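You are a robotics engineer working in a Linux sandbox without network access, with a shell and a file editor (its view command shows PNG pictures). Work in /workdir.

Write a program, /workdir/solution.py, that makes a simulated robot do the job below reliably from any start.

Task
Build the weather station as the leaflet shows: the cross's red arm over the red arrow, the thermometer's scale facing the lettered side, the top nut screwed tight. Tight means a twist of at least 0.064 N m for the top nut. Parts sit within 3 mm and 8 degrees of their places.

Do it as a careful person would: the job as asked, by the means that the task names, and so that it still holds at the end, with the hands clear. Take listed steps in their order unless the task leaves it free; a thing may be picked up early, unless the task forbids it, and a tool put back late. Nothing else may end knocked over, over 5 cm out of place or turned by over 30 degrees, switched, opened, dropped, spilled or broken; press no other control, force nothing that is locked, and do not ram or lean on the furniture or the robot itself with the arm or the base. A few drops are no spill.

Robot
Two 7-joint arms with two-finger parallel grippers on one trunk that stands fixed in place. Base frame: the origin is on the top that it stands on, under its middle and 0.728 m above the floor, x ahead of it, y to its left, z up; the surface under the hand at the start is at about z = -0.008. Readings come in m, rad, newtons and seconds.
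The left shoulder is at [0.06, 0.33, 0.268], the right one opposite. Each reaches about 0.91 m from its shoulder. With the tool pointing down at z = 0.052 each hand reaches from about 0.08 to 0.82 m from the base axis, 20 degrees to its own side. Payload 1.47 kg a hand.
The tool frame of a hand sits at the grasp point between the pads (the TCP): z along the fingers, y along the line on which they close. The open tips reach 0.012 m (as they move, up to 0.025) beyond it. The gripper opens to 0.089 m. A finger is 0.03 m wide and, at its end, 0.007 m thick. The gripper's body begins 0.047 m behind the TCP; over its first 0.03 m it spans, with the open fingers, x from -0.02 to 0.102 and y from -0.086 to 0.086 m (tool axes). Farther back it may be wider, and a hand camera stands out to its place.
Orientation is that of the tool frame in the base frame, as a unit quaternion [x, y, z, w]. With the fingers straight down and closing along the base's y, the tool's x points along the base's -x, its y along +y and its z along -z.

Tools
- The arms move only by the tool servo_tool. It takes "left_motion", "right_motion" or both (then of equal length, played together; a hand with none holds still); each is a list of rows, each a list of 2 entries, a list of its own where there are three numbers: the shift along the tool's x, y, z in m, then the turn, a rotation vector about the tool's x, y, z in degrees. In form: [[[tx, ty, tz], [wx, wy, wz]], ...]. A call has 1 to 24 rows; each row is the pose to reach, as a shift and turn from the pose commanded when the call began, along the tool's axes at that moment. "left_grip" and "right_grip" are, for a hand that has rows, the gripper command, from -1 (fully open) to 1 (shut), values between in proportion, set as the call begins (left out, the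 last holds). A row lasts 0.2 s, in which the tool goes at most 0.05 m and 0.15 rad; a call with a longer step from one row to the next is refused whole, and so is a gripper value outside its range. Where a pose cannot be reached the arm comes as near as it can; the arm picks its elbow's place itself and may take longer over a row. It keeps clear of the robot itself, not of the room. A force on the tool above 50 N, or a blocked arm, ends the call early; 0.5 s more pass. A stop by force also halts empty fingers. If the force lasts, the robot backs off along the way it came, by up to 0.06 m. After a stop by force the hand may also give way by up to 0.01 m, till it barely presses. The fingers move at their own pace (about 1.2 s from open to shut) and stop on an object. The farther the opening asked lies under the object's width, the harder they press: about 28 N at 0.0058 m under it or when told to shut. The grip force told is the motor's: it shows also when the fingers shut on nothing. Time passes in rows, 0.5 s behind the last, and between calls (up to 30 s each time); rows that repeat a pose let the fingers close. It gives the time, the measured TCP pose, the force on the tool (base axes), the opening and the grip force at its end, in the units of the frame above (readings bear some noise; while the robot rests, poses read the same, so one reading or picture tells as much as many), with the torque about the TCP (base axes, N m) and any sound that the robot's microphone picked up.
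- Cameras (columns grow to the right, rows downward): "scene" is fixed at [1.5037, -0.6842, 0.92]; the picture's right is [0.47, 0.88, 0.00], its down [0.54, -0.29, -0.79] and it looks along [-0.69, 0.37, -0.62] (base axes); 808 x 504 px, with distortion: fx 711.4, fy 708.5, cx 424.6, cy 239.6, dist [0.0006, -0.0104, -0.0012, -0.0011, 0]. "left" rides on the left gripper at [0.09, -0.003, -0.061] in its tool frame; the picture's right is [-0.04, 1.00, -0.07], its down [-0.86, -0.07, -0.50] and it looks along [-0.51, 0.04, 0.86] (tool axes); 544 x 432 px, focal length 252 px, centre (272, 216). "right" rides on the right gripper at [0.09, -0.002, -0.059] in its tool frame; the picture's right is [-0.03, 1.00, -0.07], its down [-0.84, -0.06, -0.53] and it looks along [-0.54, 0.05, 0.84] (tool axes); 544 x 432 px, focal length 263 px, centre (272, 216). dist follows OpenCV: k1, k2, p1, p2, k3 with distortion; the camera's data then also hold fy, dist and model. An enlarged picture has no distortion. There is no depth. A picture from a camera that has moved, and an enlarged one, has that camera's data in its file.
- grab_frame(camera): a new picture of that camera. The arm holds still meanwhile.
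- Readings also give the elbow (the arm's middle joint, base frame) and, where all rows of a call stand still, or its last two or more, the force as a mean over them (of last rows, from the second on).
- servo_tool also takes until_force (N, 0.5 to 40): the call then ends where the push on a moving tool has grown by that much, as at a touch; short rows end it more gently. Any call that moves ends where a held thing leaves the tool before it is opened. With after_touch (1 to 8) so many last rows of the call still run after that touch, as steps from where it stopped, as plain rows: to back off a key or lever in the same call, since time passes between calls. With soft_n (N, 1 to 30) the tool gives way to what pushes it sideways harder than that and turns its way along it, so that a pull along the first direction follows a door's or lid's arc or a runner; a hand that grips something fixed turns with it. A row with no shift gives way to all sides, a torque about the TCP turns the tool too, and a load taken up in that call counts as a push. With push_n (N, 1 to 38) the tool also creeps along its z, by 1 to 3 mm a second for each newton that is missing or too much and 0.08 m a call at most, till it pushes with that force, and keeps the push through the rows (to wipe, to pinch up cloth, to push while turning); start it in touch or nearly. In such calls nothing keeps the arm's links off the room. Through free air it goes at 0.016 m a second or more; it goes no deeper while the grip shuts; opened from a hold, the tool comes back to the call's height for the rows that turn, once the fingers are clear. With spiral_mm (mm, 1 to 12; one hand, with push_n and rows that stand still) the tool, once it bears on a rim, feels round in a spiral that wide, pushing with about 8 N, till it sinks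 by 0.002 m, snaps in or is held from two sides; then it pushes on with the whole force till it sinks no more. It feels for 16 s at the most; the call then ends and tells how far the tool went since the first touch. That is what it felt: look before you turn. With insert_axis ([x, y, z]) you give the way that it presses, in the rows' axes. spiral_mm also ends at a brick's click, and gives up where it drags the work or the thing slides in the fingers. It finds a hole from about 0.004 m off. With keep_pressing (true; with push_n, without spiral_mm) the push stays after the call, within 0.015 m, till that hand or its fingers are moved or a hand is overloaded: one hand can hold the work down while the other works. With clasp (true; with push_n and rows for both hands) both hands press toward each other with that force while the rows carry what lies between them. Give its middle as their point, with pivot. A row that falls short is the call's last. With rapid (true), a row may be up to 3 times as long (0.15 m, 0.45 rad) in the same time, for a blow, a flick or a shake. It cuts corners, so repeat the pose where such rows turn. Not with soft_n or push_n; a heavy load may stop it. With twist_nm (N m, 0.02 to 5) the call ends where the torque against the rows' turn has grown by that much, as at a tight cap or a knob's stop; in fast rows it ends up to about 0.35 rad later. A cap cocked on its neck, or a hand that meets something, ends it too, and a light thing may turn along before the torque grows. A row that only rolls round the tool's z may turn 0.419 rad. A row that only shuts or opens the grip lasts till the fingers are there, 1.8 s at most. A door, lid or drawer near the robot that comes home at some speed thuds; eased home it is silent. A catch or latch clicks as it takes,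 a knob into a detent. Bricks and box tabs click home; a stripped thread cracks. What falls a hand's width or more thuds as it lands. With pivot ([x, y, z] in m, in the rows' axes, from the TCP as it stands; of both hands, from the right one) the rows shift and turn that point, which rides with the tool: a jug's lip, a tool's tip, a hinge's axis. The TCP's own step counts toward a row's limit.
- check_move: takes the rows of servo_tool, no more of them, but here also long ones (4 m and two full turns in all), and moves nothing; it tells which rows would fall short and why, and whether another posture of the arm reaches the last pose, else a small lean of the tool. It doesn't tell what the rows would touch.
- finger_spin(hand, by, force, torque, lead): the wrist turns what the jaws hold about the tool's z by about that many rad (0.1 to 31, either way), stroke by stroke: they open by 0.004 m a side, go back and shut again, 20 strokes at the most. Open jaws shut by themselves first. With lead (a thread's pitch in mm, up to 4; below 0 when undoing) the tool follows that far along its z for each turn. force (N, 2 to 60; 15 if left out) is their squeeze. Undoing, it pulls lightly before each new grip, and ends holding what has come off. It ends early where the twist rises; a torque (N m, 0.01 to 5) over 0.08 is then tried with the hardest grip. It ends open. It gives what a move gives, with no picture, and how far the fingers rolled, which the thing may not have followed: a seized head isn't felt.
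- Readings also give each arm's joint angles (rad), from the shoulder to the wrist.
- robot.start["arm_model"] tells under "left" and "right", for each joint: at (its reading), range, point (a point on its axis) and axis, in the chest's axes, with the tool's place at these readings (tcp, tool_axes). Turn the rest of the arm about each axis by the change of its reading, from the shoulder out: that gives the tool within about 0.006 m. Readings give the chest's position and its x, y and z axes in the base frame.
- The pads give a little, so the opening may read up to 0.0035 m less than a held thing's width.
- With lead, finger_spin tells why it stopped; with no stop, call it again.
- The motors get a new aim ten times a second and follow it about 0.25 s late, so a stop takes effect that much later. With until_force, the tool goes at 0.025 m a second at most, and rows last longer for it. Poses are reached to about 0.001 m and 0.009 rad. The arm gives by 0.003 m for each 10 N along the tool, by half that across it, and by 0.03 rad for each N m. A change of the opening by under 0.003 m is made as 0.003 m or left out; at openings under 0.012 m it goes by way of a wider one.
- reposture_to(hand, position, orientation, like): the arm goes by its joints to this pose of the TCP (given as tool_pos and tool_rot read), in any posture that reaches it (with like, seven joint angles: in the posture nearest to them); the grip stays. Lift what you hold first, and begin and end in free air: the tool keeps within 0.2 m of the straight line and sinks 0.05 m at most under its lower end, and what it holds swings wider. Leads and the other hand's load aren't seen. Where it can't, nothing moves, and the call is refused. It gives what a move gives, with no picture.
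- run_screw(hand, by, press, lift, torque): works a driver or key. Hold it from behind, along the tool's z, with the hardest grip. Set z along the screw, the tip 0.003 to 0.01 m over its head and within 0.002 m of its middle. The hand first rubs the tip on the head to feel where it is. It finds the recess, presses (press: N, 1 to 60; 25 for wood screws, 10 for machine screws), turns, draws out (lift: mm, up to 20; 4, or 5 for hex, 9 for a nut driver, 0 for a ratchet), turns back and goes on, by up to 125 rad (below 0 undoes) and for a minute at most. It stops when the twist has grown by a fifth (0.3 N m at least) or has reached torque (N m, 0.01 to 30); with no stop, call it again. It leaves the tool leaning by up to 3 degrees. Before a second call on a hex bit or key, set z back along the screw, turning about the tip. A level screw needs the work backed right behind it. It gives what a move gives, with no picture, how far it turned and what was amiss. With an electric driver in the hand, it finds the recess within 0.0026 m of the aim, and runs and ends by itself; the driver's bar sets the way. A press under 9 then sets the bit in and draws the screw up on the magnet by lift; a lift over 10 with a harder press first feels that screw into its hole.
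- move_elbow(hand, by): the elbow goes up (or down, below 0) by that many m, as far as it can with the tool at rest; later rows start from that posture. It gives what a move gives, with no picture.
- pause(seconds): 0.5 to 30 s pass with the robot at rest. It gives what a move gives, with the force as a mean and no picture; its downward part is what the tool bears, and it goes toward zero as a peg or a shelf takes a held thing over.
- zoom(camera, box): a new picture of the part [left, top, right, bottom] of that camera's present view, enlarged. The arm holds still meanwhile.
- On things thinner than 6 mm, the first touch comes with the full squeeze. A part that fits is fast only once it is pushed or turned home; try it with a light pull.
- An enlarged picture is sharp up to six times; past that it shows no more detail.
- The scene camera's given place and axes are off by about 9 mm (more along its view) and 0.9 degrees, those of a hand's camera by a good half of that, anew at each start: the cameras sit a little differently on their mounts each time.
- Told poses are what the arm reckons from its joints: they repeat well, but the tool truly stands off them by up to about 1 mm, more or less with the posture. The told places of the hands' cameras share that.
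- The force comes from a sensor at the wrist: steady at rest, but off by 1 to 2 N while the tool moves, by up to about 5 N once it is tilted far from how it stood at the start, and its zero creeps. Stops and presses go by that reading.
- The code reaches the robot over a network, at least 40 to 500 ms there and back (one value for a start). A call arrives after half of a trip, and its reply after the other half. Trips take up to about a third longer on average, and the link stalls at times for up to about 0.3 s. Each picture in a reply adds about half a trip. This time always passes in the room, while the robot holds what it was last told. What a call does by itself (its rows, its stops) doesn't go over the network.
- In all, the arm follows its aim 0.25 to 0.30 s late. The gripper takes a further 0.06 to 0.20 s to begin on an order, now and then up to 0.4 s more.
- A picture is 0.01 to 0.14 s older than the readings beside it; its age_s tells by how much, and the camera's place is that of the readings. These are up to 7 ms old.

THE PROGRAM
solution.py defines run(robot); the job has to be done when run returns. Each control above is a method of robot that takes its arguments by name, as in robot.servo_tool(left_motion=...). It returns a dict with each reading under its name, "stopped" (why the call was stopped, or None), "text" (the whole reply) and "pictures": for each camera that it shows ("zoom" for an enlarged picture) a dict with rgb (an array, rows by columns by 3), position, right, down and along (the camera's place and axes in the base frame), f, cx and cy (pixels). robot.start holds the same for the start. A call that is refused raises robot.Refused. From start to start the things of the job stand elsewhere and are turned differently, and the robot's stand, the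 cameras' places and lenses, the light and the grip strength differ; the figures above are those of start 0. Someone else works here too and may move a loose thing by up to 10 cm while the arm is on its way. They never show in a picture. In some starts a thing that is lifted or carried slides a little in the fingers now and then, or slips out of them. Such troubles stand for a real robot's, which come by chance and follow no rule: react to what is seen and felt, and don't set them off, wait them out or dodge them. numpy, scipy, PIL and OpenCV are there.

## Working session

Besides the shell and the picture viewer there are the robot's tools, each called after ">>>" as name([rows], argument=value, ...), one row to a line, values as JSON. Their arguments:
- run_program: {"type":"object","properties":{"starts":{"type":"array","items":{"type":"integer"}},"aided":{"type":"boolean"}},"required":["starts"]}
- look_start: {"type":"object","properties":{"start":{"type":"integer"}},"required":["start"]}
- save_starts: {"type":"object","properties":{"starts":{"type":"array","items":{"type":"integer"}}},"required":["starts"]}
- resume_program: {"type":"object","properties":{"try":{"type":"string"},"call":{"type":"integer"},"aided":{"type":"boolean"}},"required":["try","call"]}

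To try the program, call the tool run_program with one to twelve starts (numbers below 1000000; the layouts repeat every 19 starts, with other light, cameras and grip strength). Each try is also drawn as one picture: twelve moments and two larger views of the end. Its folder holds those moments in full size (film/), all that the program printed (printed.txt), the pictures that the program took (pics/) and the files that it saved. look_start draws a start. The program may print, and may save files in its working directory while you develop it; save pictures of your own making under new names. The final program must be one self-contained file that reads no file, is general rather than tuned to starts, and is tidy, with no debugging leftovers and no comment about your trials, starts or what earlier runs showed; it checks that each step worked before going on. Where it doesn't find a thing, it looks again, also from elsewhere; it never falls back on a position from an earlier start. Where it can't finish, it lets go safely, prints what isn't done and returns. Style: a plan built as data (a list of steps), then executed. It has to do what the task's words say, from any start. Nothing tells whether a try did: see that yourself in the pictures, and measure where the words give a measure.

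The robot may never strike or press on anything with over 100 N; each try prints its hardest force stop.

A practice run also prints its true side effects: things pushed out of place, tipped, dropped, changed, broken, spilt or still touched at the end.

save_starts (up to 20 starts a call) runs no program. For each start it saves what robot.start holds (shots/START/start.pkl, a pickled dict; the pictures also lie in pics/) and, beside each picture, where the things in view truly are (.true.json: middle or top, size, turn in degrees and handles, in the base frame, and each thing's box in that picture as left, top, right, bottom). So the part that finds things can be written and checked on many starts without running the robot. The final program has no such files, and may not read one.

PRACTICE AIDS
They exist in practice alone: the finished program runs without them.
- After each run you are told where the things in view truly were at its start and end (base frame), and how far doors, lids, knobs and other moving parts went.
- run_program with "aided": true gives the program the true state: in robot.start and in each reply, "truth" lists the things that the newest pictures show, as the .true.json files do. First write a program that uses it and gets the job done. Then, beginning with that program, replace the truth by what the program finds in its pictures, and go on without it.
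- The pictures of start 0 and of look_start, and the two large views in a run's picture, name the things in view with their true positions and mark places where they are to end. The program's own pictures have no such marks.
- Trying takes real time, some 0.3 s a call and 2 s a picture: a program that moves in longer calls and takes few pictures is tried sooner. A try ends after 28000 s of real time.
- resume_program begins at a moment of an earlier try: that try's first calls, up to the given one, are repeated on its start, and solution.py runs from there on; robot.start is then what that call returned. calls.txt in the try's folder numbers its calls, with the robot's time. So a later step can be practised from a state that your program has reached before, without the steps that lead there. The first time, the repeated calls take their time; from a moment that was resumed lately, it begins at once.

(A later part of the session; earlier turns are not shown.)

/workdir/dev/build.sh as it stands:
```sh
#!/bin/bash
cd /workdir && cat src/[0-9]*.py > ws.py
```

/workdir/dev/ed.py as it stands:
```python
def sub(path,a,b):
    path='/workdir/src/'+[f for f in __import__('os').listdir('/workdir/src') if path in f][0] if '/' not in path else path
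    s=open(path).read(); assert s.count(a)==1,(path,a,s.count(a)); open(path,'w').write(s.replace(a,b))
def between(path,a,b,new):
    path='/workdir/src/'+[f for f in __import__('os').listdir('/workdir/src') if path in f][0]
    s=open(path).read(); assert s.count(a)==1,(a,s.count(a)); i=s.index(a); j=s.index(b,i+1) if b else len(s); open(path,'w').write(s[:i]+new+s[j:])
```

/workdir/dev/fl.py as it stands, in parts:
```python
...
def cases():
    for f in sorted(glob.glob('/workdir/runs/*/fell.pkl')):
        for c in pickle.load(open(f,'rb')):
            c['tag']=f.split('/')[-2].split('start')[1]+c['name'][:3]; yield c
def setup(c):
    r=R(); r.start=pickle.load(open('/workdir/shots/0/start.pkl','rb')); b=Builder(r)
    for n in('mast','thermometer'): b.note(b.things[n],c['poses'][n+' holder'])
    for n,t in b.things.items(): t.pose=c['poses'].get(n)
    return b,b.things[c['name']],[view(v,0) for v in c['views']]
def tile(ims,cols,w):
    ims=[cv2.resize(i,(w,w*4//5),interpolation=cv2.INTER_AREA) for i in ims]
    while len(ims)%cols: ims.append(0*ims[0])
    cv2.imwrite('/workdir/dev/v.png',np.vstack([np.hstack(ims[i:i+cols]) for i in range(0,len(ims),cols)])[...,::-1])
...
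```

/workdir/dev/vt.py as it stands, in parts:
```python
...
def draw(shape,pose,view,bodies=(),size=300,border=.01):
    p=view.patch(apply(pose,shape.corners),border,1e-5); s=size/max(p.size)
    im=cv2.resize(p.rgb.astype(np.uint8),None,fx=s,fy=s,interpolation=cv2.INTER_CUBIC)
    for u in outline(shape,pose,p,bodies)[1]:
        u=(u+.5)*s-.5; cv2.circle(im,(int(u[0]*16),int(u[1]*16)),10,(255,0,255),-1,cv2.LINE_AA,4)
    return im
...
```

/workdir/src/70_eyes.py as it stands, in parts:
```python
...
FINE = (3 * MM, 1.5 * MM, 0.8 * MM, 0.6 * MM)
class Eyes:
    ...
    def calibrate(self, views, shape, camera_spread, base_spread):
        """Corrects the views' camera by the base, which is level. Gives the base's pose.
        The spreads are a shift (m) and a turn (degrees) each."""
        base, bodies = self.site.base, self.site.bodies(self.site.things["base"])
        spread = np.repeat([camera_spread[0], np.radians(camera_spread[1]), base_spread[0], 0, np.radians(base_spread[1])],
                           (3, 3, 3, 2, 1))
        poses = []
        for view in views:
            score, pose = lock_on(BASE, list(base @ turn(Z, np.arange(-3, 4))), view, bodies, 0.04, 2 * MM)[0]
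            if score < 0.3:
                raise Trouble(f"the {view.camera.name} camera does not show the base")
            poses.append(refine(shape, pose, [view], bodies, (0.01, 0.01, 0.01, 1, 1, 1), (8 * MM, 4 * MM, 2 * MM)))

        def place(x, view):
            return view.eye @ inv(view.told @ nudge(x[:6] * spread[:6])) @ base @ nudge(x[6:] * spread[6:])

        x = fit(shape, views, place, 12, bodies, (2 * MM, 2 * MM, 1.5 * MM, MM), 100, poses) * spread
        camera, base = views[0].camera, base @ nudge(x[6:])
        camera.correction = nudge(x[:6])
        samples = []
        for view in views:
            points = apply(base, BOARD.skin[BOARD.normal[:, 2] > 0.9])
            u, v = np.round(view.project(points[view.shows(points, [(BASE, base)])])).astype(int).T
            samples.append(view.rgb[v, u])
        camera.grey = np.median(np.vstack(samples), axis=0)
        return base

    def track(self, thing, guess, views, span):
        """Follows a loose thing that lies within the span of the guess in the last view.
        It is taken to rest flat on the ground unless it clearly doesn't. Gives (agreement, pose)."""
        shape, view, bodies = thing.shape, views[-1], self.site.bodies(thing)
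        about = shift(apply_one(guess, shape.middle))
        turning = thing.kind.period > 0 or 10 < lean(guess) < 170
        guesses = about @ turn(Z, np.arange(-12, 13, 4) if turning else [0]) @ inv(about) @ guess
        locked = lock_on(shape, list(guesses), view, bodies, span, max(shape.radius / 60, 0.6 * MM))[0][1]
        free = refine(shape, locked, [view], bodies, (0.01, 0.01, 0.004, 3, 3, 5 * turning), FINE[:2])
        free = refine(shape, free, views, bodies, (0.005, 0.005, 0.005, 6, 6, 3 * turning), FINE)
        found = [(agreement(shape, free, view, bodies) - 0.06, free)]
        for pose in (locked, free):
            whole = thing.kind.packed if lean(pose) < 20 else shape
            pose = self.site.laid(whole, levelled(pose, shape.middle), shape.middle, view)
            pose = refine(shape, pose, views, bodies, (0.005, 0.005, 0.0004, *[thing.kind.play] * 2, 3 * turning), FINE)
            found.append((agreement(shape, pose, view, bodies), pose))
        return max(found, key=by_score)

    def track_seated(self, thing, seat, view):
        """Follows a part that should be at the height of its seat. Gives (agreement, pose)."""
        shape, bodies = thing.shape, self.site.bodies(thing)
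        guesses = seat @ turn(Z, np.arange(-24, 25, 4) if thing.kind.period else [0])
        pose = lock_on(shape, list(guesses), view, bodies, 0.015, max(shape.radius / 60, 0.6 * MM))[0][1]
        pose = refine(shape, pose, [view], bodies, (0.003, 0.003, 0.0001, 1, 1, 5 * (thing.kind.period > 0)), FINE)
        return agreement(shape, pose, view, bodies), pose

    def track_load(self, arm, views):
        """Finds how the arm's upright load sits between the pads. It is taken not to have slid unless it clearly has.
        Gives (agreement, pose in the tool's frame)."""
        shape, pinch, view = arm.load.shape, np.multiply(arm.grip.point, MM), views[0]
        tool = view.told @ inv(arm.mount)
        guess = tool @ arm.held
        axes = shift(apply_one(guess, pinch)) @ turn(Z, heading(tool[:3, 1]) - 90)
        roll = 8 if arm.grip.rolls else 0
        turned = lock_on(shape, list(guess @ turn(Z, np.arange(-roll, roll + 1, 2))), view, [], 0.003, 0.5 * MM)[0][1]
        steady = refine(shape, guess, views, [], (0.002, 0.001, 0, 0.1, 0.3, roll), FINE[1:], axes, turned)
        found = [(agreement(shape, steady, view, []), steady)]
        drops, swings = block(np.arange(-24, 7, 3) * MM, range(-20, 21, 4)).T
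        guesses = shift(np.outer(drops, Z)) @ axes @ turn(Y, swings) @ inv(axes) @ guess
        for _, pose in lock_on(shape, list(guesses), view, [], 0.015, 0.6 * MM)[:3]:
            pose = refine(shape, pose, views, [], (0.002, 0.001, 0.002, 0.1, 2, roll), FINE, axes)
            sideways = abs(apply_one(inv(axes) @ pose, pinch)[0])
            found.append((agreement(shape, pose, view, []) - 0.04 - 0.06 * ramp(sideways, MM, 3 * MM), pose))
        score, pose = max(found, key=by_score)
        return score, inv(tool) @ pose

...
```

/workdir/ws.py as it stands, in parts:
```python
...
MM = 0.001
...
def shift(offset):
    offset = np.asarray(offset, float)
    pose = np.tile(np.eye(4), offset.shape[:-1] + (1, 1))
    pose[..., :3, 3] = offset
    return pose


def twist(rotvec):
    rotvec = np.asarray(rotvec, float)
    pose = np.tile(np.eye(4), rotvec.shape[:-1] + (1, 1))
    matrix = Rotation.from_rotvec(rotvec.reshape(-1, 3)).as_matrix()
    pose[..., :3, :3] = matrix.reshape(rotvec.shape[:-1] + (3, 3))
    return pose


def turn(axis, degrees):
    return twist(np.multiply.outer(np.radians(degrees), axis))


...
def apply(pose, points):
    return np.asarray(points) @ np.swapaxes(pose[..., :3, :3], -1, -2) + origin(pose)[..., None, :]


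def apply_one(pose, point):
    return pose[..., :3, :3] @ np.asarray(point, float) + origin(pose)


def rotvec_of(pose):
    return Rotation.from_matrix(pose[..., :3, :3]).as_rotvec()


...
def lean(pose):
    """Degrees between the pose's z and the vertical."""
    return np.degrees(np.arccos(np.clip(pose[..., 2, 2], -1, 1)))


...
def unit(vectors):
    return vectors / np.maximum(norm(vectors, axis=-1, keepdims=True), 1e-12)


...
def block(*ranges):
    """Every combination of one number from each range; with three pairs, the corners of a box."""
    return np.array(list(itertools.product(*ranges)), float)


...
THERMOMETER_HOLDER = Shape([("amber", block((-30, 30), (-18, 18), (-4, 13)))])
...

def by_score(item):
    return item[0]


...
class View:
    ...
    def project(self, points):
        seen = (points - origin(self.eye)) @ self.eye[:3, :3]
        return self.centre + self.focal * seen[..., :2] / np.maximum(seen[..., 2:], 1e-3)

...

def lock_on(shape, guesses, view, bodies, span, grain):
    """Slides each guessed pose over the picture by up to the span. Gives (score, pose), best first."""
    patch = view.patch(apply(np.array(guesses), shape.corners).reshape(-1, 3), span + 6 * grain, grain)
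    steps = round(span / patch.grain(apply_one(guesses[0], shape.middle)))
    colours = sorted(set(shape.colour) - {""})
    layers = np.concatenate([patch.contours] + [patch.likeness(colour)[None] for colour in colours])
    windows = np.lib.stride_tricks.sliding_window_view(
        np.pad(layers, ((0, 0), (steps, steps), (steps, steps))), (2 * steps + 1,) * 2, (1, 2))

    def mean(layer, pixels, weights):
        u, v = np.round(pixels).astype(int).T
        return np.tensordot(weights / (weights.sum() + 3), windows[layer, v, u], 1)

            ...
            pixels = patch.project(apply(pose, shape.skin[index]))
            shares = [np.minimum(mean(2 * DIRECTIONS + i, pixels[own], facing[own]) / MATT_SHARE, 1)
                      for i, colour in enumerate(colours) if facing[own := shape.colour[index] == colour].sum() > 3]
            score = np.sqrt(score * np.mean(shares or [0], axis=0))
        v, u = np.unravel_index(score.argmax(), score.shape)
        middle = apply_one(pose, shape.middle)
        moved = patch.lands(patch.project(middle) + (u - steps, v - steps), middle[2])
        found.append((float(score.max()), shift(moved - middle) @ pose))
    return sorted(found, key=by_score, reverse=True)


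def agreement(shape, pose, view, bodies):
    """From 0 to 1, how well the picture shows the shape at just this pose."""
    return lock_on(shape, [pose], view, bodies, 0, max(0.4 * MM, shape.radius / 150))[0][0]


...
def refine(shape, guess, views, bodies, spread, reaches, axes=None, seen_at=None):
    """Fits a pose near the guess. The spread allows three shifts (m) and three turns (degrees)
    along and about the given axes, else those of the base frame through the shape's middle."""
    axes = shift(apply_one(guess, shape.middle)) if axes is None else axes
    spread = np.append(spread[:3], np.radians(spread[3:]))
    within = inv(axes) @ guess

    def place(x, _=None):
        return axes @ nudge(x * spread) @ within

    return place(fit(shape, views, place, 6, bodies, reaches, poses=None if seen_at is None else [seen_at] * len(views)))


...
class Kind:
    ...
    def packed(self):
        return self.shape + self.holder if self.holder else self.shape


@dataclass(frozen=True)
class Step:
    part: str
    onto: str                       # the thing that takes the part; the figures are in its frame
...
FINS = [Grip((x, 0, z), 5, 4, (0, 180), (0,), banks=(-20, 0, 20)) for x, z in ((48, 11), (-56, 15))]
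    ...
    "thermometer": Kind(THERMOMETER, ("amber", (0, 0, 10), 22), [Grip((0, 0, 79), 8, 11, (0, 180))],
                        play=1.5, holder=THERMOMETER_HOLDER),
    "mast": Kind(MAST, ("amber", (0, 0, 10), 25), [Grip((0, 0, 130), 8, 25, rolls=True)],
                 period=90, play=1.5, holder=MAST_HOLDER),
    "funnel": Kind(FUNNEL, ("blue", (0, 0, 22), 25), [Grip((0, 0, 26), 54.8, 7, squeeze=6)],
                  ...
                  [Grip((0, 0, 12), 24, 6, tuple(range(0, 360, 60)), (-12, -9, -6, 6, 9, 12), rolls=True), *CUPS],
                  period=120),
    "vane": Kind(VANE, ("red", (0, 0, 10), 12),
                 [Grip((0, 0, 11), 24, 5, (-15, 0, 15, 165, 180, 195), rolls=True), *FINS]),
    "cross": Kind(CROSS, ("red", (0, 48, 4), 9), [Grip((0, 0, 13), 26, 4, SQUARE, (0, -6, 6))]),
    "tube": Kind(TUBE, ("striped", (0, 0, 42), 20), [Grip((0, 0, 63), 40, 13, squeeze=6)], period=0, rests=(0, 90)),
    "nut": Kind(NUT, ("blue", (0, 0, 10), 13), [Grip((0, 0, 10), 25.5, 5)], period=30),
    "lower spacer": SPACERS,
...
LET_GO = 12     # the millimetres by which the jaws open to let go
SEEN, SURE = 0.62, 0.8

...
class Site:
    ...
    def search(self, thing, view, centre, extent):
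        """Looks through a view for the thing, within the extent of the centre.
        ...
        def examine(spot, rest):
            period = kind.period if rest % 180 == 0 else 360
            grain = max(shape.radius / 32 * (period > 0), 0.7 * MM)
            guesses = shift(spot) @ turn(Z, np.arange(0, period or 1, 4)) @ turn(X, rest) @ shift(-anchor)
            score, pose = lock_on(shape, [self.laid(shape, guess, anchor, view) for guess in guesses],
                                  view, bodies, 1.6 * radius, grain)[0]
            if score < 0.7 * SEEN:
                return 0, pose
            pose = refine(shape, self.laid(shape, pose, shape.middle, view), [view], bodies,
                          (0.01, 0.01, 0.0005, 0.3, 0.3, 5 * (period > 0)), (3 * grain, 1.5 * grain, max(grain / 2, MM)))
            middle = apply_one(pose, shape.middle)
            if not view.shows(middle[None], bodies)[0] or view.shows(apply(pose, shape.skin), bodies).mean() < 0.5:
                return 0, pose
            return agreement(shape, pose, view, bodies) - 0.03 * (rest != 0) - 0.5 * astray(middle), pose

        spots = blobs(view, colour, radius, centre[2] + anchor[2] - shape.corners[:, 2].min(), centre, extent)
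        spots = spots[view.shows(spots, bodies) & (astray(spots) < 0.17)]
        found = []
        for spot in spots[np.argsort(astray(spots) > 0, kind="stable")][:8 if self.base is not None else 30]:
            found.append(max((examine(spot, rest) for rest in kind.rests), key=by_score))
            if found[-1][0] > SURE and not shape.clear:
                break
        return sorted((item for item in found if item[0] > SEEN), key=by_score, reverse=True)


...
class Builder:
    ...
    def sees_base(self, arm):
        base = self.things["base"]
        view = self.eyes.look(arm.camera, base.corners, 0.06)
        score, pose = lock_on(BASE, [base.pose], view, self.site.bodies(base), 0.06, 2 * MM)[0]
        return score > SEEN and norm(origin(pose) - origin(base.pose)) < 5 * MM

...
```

View /workdir/dev/v.png

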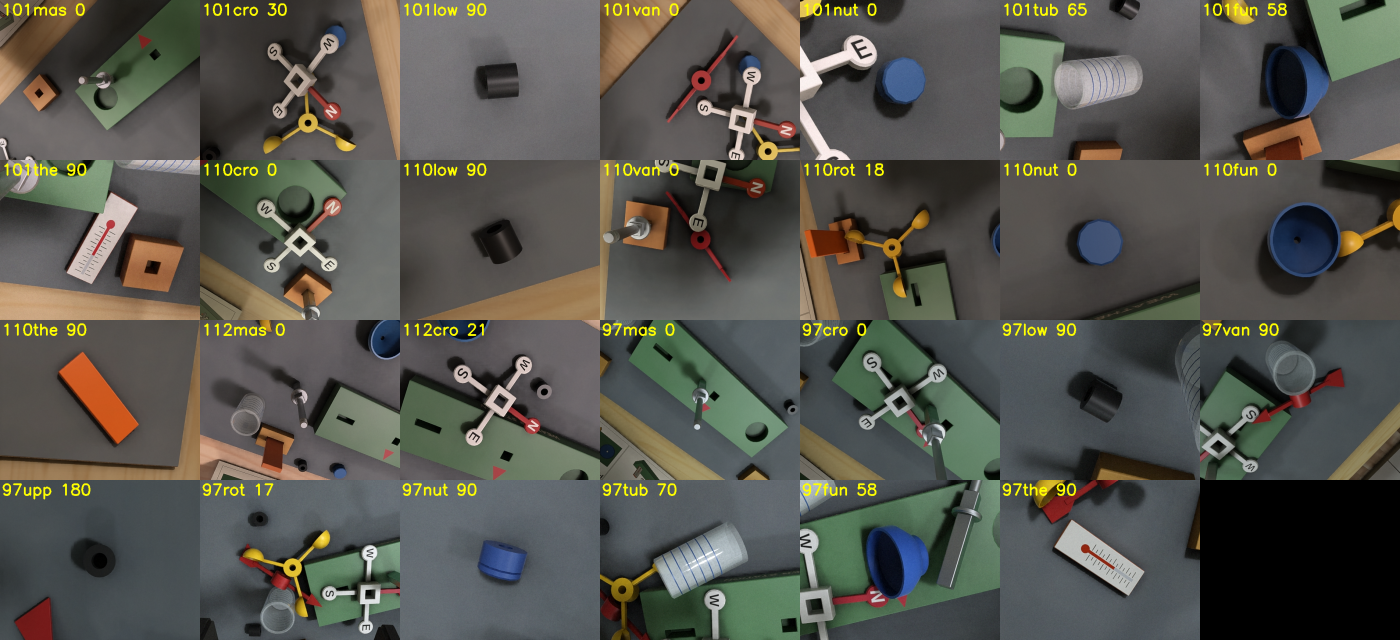

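```bash
cd /workdir/dev && cat > /tmp/e.py <<'EOF'
from ed import *
sub('30_vision','''def lock_on(shape, guesses, view, bodies, span, grain):
    """Slides each guessed pose over the picture by up to the span. Gives (score, pose), best first."""''',
'''def slide(shape, guesses, view, bodies, span, grain):
    """Slides each guessed pose over the picture by up to the span. Gives its best (score, pose)."""''')
sub('30_vision','''    return sorted(found, key=by_score, reverse=True)


def agreement''','''    return found


def lock_on(shape, guesses, view, bodies, span, grain):
    return ranked(slide(shape, guesses, view, bodies, span, grain))[0]


def agreement''')
sub('30_vision','''def by_score(item):
    return item[0]
''','''def ranked(items):
    """The items by their first entry, a score; best first."""
    return sorted(items, key=lambda item: -item[0])
''')
sub('30_vision','shape.radius / 150))[0][0]','shape.radius / 150))[0]')
sub('30_vision','poses=None if seen_at is None else [seen_at] * len(views)))','poses=seen_at))')
sub('60_site','1.6 * radius, grain)[0]','1.6 * radius, grain)')
sub('60_site','max((examine(spot, rest) for rest in kind.rests), key=by_score)','ranked(examine(spot, rest) for rest in kind.rests)[0]')
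sub('60_site','sorted((item for item in found if item[0] > SEEN), key=by_score, reverse=True)','ranked(item for item in found if item[0] > GLIMPSED)')
sub('60_site','SEEN, SURE = 0.62, 0.8','GLIMPSED, SEEN, SURE = 0.4, 0.62, 0.8')
sub('60_site','if score < 0.7 * SEEN:','if score < GLIMPSED:')
sub('70_eyes','0.04, 2 * MM)[0]','0.04, 2 * MM)')
sub('70_eyes','bodies, span, max(shape.radius / 60, 0.6 * MM))[0][1]','bodies, span, max(shape.radius / 60, 0.6 * MM))[1]')
sub('70_eyes','0.015, max(shape.radius / 60, 0.6 * MM))[0][1]','0.015, max(shape.radius / 60, 0.6 * MM))[1]')
sub('70_eyes','0.003, 0.5 * MM)[0][1]','0.003, 0.5 * MM)[1]')
sub('70_eyes','axes, turned)','axes, [turned] * len(views))')
sub('70_eyes','in lock_on(shape, list(guesses), view, [], 0.015, 0.6 * MM)[:3]','in ranked(slide(shape, list(guesses), view, [], 0.015, 0.6 * MM))[:3]')
sub('70_eyes','return max(found, key=by_score)','return ranked(found)[0]')
sub('70_eyes','score, pose = max(found, key=by_score)','score, pose = ranked(found)[0]')
sub('80_builder','0.06, 2 * MM)[0]','0.06, 2 * MM)')
sub('50_plan','play=1.5, holder=THERMOMETER_HOLDER','rests=(0, 90, -90), play=1.5, holder=THERMOMETER_HOLDER')
sub('50_plan','period=90, play','period=90, rests=(0, 84), play')
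sub('50_plan','period=120)','period=120, rests=(0, 180))')
sub('50_plan','*FINS]),','*FINS], rests=(0, 90, -90, 180)),')
sub('50_plan','(0, -6, 6))]),','(0, -6, 6))], rests=(0, 180)),')
sub('50_plan','period=0, rests=(0, 90)),\n    "nut"','period=0, rests=(0, 90, 180)),\n    "nut"')
sub('50_plan','period=30)','period=30, rests=(0, 90, 180))')
sub('50_plan','''        return self.shape + self.holder if self.holder else self.shape
''','''        return self.shape + self.holder if self.holder else self.shape

    def attitudes(self, rest, step):
        """All the ways to be turned in one of its rests, so many degrees apart."""
        return turn(Z, np.arange(0, (self.period or 1) if rest % 180 == 0 else 360, step)) @ turn(X, rest)
''')
sub('70_eyes','''    def track_seated(''','''    def identify(self, thing, point, views):
        """Finds a thing that may lie or lean any way near the point, in views from several sides.
        Gives (agreement, pose)."""
        shape, bodies = thing.shape, self.site.bodies(thing)
        grain = max(shape.radius / 28, 0.8 * MM)

        def rate(attitudes):
            guesses = shift(point) @ attitudes @ shift(-shape.middle)
            locks = zip(*[slide(shape, guesses, view, bodies, 0.03, grain) for view in views])
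            return ranked((sum(score for score, _ in row), attitude, [pose for _, pose in row])
                          for attitude, row in zip(attitudes, locks))

        found = []
        for rest in thing.kind.rests:
            starts = []
            for _, attitude, _ in rate(thing.kind.attitudes(rest, 6)):
                if all(norm(rotvec_of(attitude.T @ other)) > 0.6 for other in starts):
                    starts.append(attitude)
            for attitude in starts[:2]:
                for step in (14, 14, 8, 4):
                    _, attitude, poses = rate(twist(np.radians(block(*[(0, -step, step)] * 3))) @ attitude)[0]
                pose = refine(shape, poses[0], views, bodies, (0.03, 0.03, 0.03, 8, 8, 8), (2 * grain, *FINE), None, poses)
                score = np.mean([agreement(shape, pose, view, bodies) for view in views])
                found.append((score - 0.01 * (lean(pose) > 100), pose))
        if DEBUG: print([f'{s:.2f}/{lean(p):.0f}' for s,p in ranked(found)[:4]],end=' ')
        return ranked(found)[0]

    def track_seated(''')
sub('70_eyes','FINE = ','DEBUG=0\nFINE = ')
EOF
./py /tmp/e.py && sed -i 's/list(guesses)/guesses/; s/list(base @ turn(Z, np.arange(-3, 4)))/base @ turn(Z, np.arange(-3, 4))/; s/list(guess @ turn(Z, np.arange(-roll, roll + 1, 2)))/guess @ turn(Z, np.arange(-roll, roll + 1, 2))/' ../src/70_eyes.py && bash build.sh && cat > idt.py <<'EOF'
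from fl import *; import ws; ws.DEBUG=1
ims=[]; rng=np.random.default_rng(0)
for c in cases():
    if not re.search(sys.argv[1],c['tag']): continue
    b,th,V=setup(c); t=c['truth']; t0=time.time(); print(c['tag'],t['tilt'],end=' ')
    s,p=b.eyes.identify(th,np.array(t['centre'])+rng.uniform(-.012,.012,3),V)
    print(((apply_one(p,th.shape.middle)-t['centre'])*1e3).round().astype(int),f'{time.time()-t0:.0f}s')
    ims.append(draw(th.shape,p,V[1]))
tile(ims,min(7,len(ims)),200)
EOF
./py idt.py .
```

```text
101mas 0 ['0.29/51', '0.22/105', '0.22/6', '0.21/7'] [-13 -14 -36] 3s
101cro 30 ['0.96/31', '0.89/149', '0.79/154', '0.68/31'] [0 1 0] 10s
101low 90 ['0.92/90', '0.92/90', '0.73/17'] [ 0  0 -1] 5s
101van 0 ['0.92/3', '0.90/178', '0.85/2', '0.84/178'] [0 0 0] 12s
101nut 0 ['0.97/0', '0.85/180', '0.71/89', '0.68/76'] [ 0  0 -1] 8s
101tub 65 ['0.82/66', '0.72/113', '0.40/31', '0.39/149'] [ 0  0 -1] 4s
101fun 58 ['0.85/59', '0.68/28', '0.66/16', '0.56/172'] [ 0  0 -1] 7s
101the 90 ['0.90/90', '0.89/90', '0.41/12', '0.40/76'] [ 1  0 -2] 8s
110cro 0 ['0.93/0', '0.88/180', '0.68/0', '0.60/178'] [0 1 0] 9s
110low 90 ['0.89/89', '0.89/91', '0.75/35'] [-1  0 -2] 5s
110van 0 ['0.87/1', '0.85/179', '0.84/1', '0.83/176'] [0 1 0] 13s
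110rot 18 ['0.96/18', '0.96/18', '0.76/167', '0.70/153'] [0 0 1] 7s
110nut 0 ['0.96/2', '0.82/179', '0.68/71', '0.66/105'] [0 1 0] 8s
110fun 0 ['0.95/2', '0.93/5', '0.82/44', '0.76/161'] [ 0  0 -1] 6s
110the 90 ['0.97/90', '0.97/90', '0.69/90', '0.69/90'] [-1  0 -1] 8s
112mas 0 ['0.86/0', '0.78/0', '0.35/82', '0.23/88'] [0 0 0] 3s
112cro 21 ['0.96/21', '0.89/159', '0.89/159', '0.40/22'] [0 0 0] 9s
97mas 0 ['0.81/1', '0.67/6', '0.30/114', '0.17/70'] [-1  0 -2] 3s
97cro 0 ['0.92/0', '0.87/180', '0.66/0', '0.62/180'] [-1  0  1] 9s
97low 90 ['0.93/90', '0.93/90', '0.78/24'] [ 0  0 -1] 5s
97van 90 ['0.88/90', '0.72/101', '0.71/93', '0.71/160'] [0 0 1] 11s
97upp 180 ['0.95/1', '0.73/91', '0.73/89'] [0 0 1] 5s
97rot 17 ['0.96/17', '0.73/176', '0.37/22', '0.35/129'] [ 5 24  1] 6s
97nut 90 ['0.94/90', '0.88/93', '0.72/12', '0.69/142'] [ 0  0 -1] 7s
97tub 70 ['0.86/70', '0.66/109', '0.33/20', '0.28/174'] [0 0 0] 4s
97fun 58 ['0.94/58', '0.93/58', '0.76/36', '0.65/164'] [0 0 0] 6s
97the 90 ['0.95/90', '0.95/90', '0.47/89', '0.46/48'] [0 0 0] 7s
```

```bash
cd /workdir/dev && cat > /tmp/t.py <<'EOF'
from fl import *
ims=[]
for c in cases():
    if c['tag'] in('97the','101the','97nut','97van'):
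        b,th,V=setup(c); s,p=b.eyes.identify(th,np.array(c['truth']['centre']),V)
        v=max(V,key=lambda v:-v.eye[2,2])
        up=inv(p)[:3,2]; side=unit(np.cross(up,Z)); h={'the':4,'nut':0,'van':2.3}[c['tag'][-3:]]
        a,z=np.meshgrid(np.arange(-70,70,.25),np.arange(100,-10,-.25)) if c['tag']!='97nut' else np.meshgrid(np.arange(-28,28,.1),np.arange(30,-14,-.1))
        P=(a[...,None]*side+z[...,None]*Z+h*up)*MM
        im=cv2.remap(v.rgb,v.project(apply(p,P.reshape(-1,3))).reshape(*a.shape,2).astype(np.float32),None,cv2.INTER_CUBIC)
        im[(abs(z-np.round(z/10)*10)<.01)&(np.arange(a.shape[1])%6<2)]=(0,255,0)
        ims.append(im)
tile(ims,4,350)
EOF
./py /tmp/t.py
```

```text
(no output)
```

View /workdir/dev/v.png

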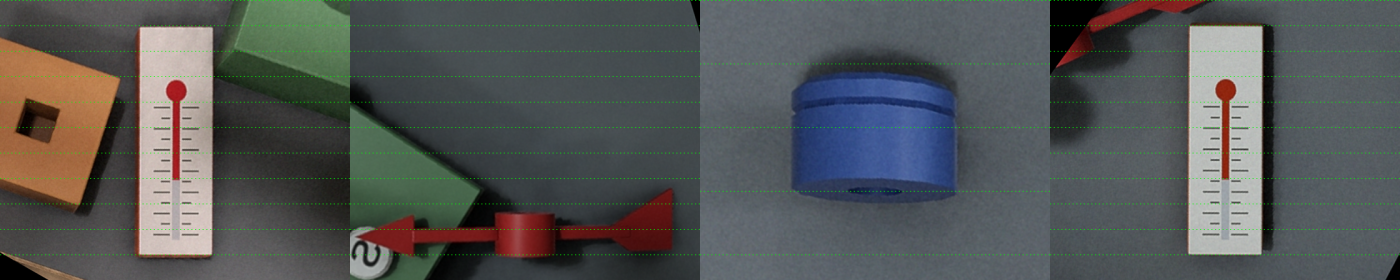

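```bash
cd /workdir && wc -l src/* && cat src/00_head.py src/10_geometry.py src/20_shapes.py
```

```text
   14 src/00_head.py
   78 src/10_geometry.py
  167 src/20_shapes.py
  271 src/30_vision.py
  288 src/40_arm.py
  131 src/50_plan.py
  307 src/60_site.py
  173 src/70_eyes.py
  389 src/80_builder.py
 1818 total
"""Builds the weather station of the leaflet with two arms, a scene camera and two hand cameras."""

import itertools
from dataclasses import dataclass, field, replace
from functools import cached_property, lru_cache

import cv2
import numpy as np
from numpy.linalg import inv, norm
from scipy.ndimage import gaussian_filter1d, maximum_filter
from scipy.spatial import ConvexHull
from scipy.spatial.distance import cdist
from scipy.spatial.transform import Rotation

# ---------------------------------------------------------------------------
# Frames. A pose is a 4 x 4 matrix; most helpers also take stacks of them.
# ---------------------------------------------------------------------------

MM = 0.001
X, Y, Z = np.eye(3)


def shift(offset):
    offset = np.asarray(offset, float)
    pose = np.tile(np.eye(4), offset.shape[:-1] + (1, 1))
    pose[..., :3, 3] = offset
    return pose


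def twist(rotvec):
    rotvec = np.asarray(rotvec, float)
    pose = np.tile(np.eye(4), rotvec.shape[:-1] + (1, 1))
    matrix = Rotation.from_rotvec(rotvec.reshape(-1, 3)).as_matrix()
    pose[..., :3, :3] = matrix.reshape(rotvec.shape[:-1] + (3, 3))
    return pose


def turn(axis, degrees):
    return twist(np.multiply.outer(np.radians(degrees), axis))


def nudge(vector):
    """The pose of a shift (first three numbers) and a rotation vector (last three)."""
    return shift(vector[:3]) @ twist(vector[3:6])


def origin(pose):
    return pose[..., :3, 3]


def apply(pose, points):
    return np.asarray(points) @ np.swapaxes(pose[..., :3, :3], -1, -2) + origin(pose)[..., None, :]


def apply_one(pose, point):
    return pose[..., :3, :3] @ np.asarray(point, float) + origin(pose)


def rotvec_of(pose):
    return Rotation.from_matrix(pose[..., :3, :3]).as_rotvec()


def heading(vector):
    return np.degrees(np.arctan2(vector[..., 1], vector[..., 0]))


def lean(pose):
    """Degrees between the pose's z and the vertical."""
    return np.degrees(np.arccos(np.clip(pose[..., 2, 2], -1, 1)))


def levelled(pose, point=(0, 0, 0)):
    """The pose turned about one of its points until its z is upright, level or upside down."""
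    about = shift(apply_one(pose, point))
    return about @ turn(unit(np.cross(Z, pose[:3, 2])), -wrap(lean(pose), 90)) @ inv(about) @ pose


def wrap(degrees, period=360):
    return (degrees + period / 2) % period - period / 2


def unit(vectors):
    return vectors / np.maximum(norm(vectors, axis=-1, keepdims=True), 1e-12)


def blend(first, second, share):
    """The pose that lies this share of the way from the first to the second."""
    between = inv(first) @ second
    return first @ shift(np.multiply.outer(share, origin(between))) \
        @ twist(np.multiply.outer(share, rotvec_of(between)))


# ---------------------------------------------------------------------------
# Shapes: unions of convex solids, with the edges and colours that a camera sees.
# The builders take millimetres; a finished shape is in metres.
# ---------------------------------------------------------------------------

CURVE, CREASE, LINE = range(3)


def block(*ranges):
    """Every combination of one number from each range; with three pairs, the corners of a box."""
    return np.array(list(itertools.product(*ranges)), float)


def circle(radius, z, x=0, y=0, sides=32):
    angle = np.arange(sides) * 2 * np.pi / sides
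    return np.column_stack([x + radius * np.cos(angle), y + radius * np.sin(angle), z + 0 * angle])


def lathe(*profile, x=0, y=0, sides=32):
    """A round solid from its (radius, z) pairs."""
    return np.vstack([circle(radius, z, x, y, sides) for radius, z in profile])


def fin(outline, thickness):
    """A flat solid from its (x, z) outline."""
    return np.array([(x, side * thickness / 2, z) for x, z in outline for side in (-1, 1)])


def rectangle(xs, ys, z):
    return np.array([(xs[i], ys[j], z) for i, j in ((0, 0), (1, 0), (1, 1), (0, 1))], float)


class Shape:
    def __init__(self, solids=(), marks=(), rings=(), clear=False):
        """solids: (colour, corners). marks: (outline, normal, colour or None), flat on a face.
        rings: dark lines printed round z. A clear shape hides no part of itself."""
        self.solids, self.marks, self.rings, self.clear = list(solids), list(marks), list(rings), clear
        self.corners = np.vstack([corners for _, corners in self.solids]) * MM
        self.middle = (self.corners.min(0) + self.corners.max(0)) / 2
        self.radius = norm(self.corners - self.middle, axis=1).max()
        hulls = [ConvexHull(corners * MM) for _, corners in self.solids]
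        planes = [np.unique(hull.equations.round(6), axis=0) for hull in hulls]
        self.planes = np.vstack(planes)
        self.first_plane = np.cumsum([0] + [len(p) for p in planes[:-1]])
        self._sample_edges(hulls)
        self._sample_skin(hulls)

    def __add__(self, other):
        return Shape(self.solids + other.solids, self.marks + other.marks, self.rings + other.rings)

    def _sample_edges(self, hulls):
        segments = []
        for hull in hulls:
            for face, others in enumerate(hull.neighbors):
                for corner, other in enumerate(others):
                    normals = hull.equations[[face, other], :3]
                    if other > face and normals[0] @ normals[1] < 0.9999:
                        ends = hull.points[np.delete(hull.simplices[face], corner)]
                        segments.append((*ends, *normals, CREASE if normals[0] @ normals[1] < 0.6 else CURVE))
        for line, normal, _ in self.marks:
            segments += [(a, b, normal, normal, CREASE) for a, b in zip(line * MM, np.roll(line, -1, 0) * MM)]
        for ring in self.rings:
            for a, b in zip(ring * MM, np.roll(ring, -1, 0) * MM):
                outward = unit((a + b) * (1, 1, 0))
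                segments.append((a, b, outward, outward, LINE))
        rows = []
        for a, b, left, right, kind in segments:
            count = max(1, round(norm(b - a) / max(2 * MM, self.radius / 25)))
            rows += [(a + (b - a) * (i + 0.5) / count, unit(b - a), left, right, kind) for i in range(count)]
        self.edge, self.along, self.left, self.right, self.kind = map(np.array, zip(*rows))

    def _sample_skin(self, hulls):
        faces = [(hull.points[corners], plane[:3], colour) for hull, (colour, _) in zip(hulls, self.solids)
                 for corners, plane in zip(hull.simplices, hull.equations)]
        faces += [(line[[0, i, i + 1]] * MM + normal * 1e-5, normal, colour)
                  for line, normal, colour in self.marks if colour for i in range(1, len(line) - 1)]
        triangles, normals, colours = map(np.array, zip(*faces))
        areas = norm(np.cross(triangles[:, 1] - triangles[:, 0], triangles[:, 2] - triangles[:, 0]), axis=1) / 2
        for colour in np.unique(colours):
            areas[colours == colour] *= max(1, 0.06 * areas.sum() / areas[colours == colour].sum())

        def scatter(count):
            chosen = np.searchsorted(np.cumsum(areas) / areas.sum(), (np.arange(count) + 0.5) / count)
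            shares = np.random.default_rng(0).dirichlet((1, 1, 1), count)
            return np.einsum("nk,nkd->nd", shares, triangles[chosen]), normals[chosen], colours[chosen]

        self.skin, self.normal, self.colour = scatter(500)
        for line, normal, colour in self.marks:
            offsets = self.skin[:, None] - line * MM
            sides = np.sign(np.cross(np.roll(line, -1, 0) - line, offsets) @ normal)
            if colour:
                self.colour[(abs(sides.sum(1)) == len(line)) & (abs(offsets[:, 0] @ normal) < 1e-4)] = colour
        cloud = np.vstack([self.corners, self.edge, scatter(4000)[0]])
        self.cloud = cloud[np.unique(np.round(cloud / max(4 * MM, self.radius / 20)), axis=0, return_index=True)[1]]

    def hides(self, pose, eye, points, swell=-0.3 * MM):
        """Which of the points lie inside or behind this shape, seen from the eye."""
        hidden = np.zeros(len(points), bool)
        back = inv(pose)
        eye, points = apply_one(back, eye), apply(back, points)
        near = norm(np.cross(unit(points - eye), self.middle - eye), axis=1) < self.radius + 2 * MM
        if near.any():
            at_point = points[near] @ self.planes[:, :3].T + self.planes[:, 3] - swell
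            at_eye = self.planes[:, :3] @ eye + self.planes[:, 3] - swell
            crossing = at_point / (at_point - at_eye + 1e-15)
            enter = np.where(at_point > 0, np.where(at_eye < 0, crossing, 2), 0)
            leave = np.where((at_point <= 0) & (at_eye > 0), crossing, 1)
            hidden[near] = (np.maximum.reduceat(enter, self.first_plane, 1)
                            < np.minimum.reduceat(leave, self.first_plane, 1)).any(1)
        return hidden


def bored(radius, height):
    """The two mouths of the bore that takes the mast's rod."""
    return [(circle(radius, height, sides=16), Z, None), (circle(radius, 0, sides=16), -Z, None)]


def cross_shape():
    arm = [block((13, 43), (-3, 3), (0, 5)), lathe((10.1, 0), (10.1, 4.4), x=51.3, sides=16)]
    solids = [("white", block((-13, 13), (-13, 13), (0, 16)))]
    solids += [("red" if angle == 90 else "white", apply(turn(Z, angle), piece))
               for angle in (0, 90, 180, 270) for piece in arm]
    return Shape(solids, [(rectangle((-6.5, 6.5), (-6.5, 6.5), z), side, None) for z, side in ((16, Z), (0, -Z))])


def rotor_shape():
    dome = lathe(*[(14 * np.cos(a), 14 * np.sin(a)) for a in np.radians((0, 22, 45, 68, 88))], sides=16)
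    arm = [block((11, 40), (-2, 2), (9.7, 14.8)), apply(shift((53, 2, 13.8)) @ turn(X, 90), dome)]
    solids = [lathe((12, 0), (12, 16))] + [apply(turn(Z, angle), piece) for angle in (0, 120, 240) for piece in arm]
    return Shape([("yellow", solid) for solid in solids], bored(4.5, 16))


def leaflet_shape():
    face = shift((0, -96, 3)) @ turn(X, 60)
    picture = apply(face, rectangle((47, 194), (24, 71), 0))
    return Shape([("", apply(face, block((-210, 210), (0, 303), (-3, 0))))], [(picture, face[:3, 2], "green")])


BASE = Shape([("green", block((-140, 140), (-45, 45), (-28, 0)))],
             [(circle(20.65, 0, x=-105), Z, None),
              (rectangle((-6.55, 6.55), (-6.55, 6.55), 0), Z, None),
              (rectangle((89.4, 120.6), (-4.55, 4.55), 0), Z, None),
              (np.array([(-10, 20.3, 0), (10, 20.3, 0), (0, 42.3, 0)]), Z, "red")])
BOARD = Shape([("", block((-400, 400), (-180, 140), (-37, -28)))])
LEAFLET = leaflet_shape()
MAST = Shape([("", block((-5.8, 5.8), (-5.8, 5.8), (0, 75.4))), ("", lathe((11.9, 58.4), (11.9, 59.3), (11.2, 60))),
              ("", lathe((4, 76), (4, 148), (3.15, 150), sides=24))], [(circle(11.2, 60), Z, None)])
MAST_HOLDER = Shape([("amber", block((-25, 25), (-25, 25), (-4, 15.5)))])
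CROSS = cross_shape()
SPACER = Shape([("black", lathe((9, 0), (9, 16)))], bored(4.5, 16))
VANE = Shape([("red", lathe((12, 0), (12, 16))),
              ("red", block((-47, 47), (-2.3, 2.3), (6, 10))),
              ("red", fin(((-66, 0), (-66, 26), (-42, 12), (-42, 0)), 4.6)),
              ("red", fin(((44, 0), (44, 14), (67, 7)), 4.6))], bored(4.5, 16))
ROTOR = rotor_shape()
NUT = Shape([("blue", lathe((13.05, 0), (13.05, 14.7), (11.9, 16), sides=12))],
            [(circle(11.9, 16, sides=12), Z, None), (circle(13.05, 14.7, sides=12), Z, None),
             (circle(4, 0, sides=16), -Z, None)])
TUBE = Shape([("", lathe((20, 0), (20, 75)))], [(circle(17, 75), Z, None)],
             [circle(20.1, z) for z in range(26, 67, 8)], clear=True)
FUNNEL = Shape([("blue", lathe((18, 9.5), (27.4, 21), (27.4, 31))), ("blue", lathe((16.4, 0), (16.4, 10)))],
               [(circle(25.4, 31), Z, None)])
THERMOMETER = Shape([("orange", block((-15, 15), (-4, 4), (0, 90)))],
                    [(apply(turn(X, 90), rectangle((-15, 15), (0, 90), 4)), -Y, "white")])
THERMOMETER_HOLDER = Shape([("amber", block((-30, 30), (-18, 18), (-4, 13)))])
```

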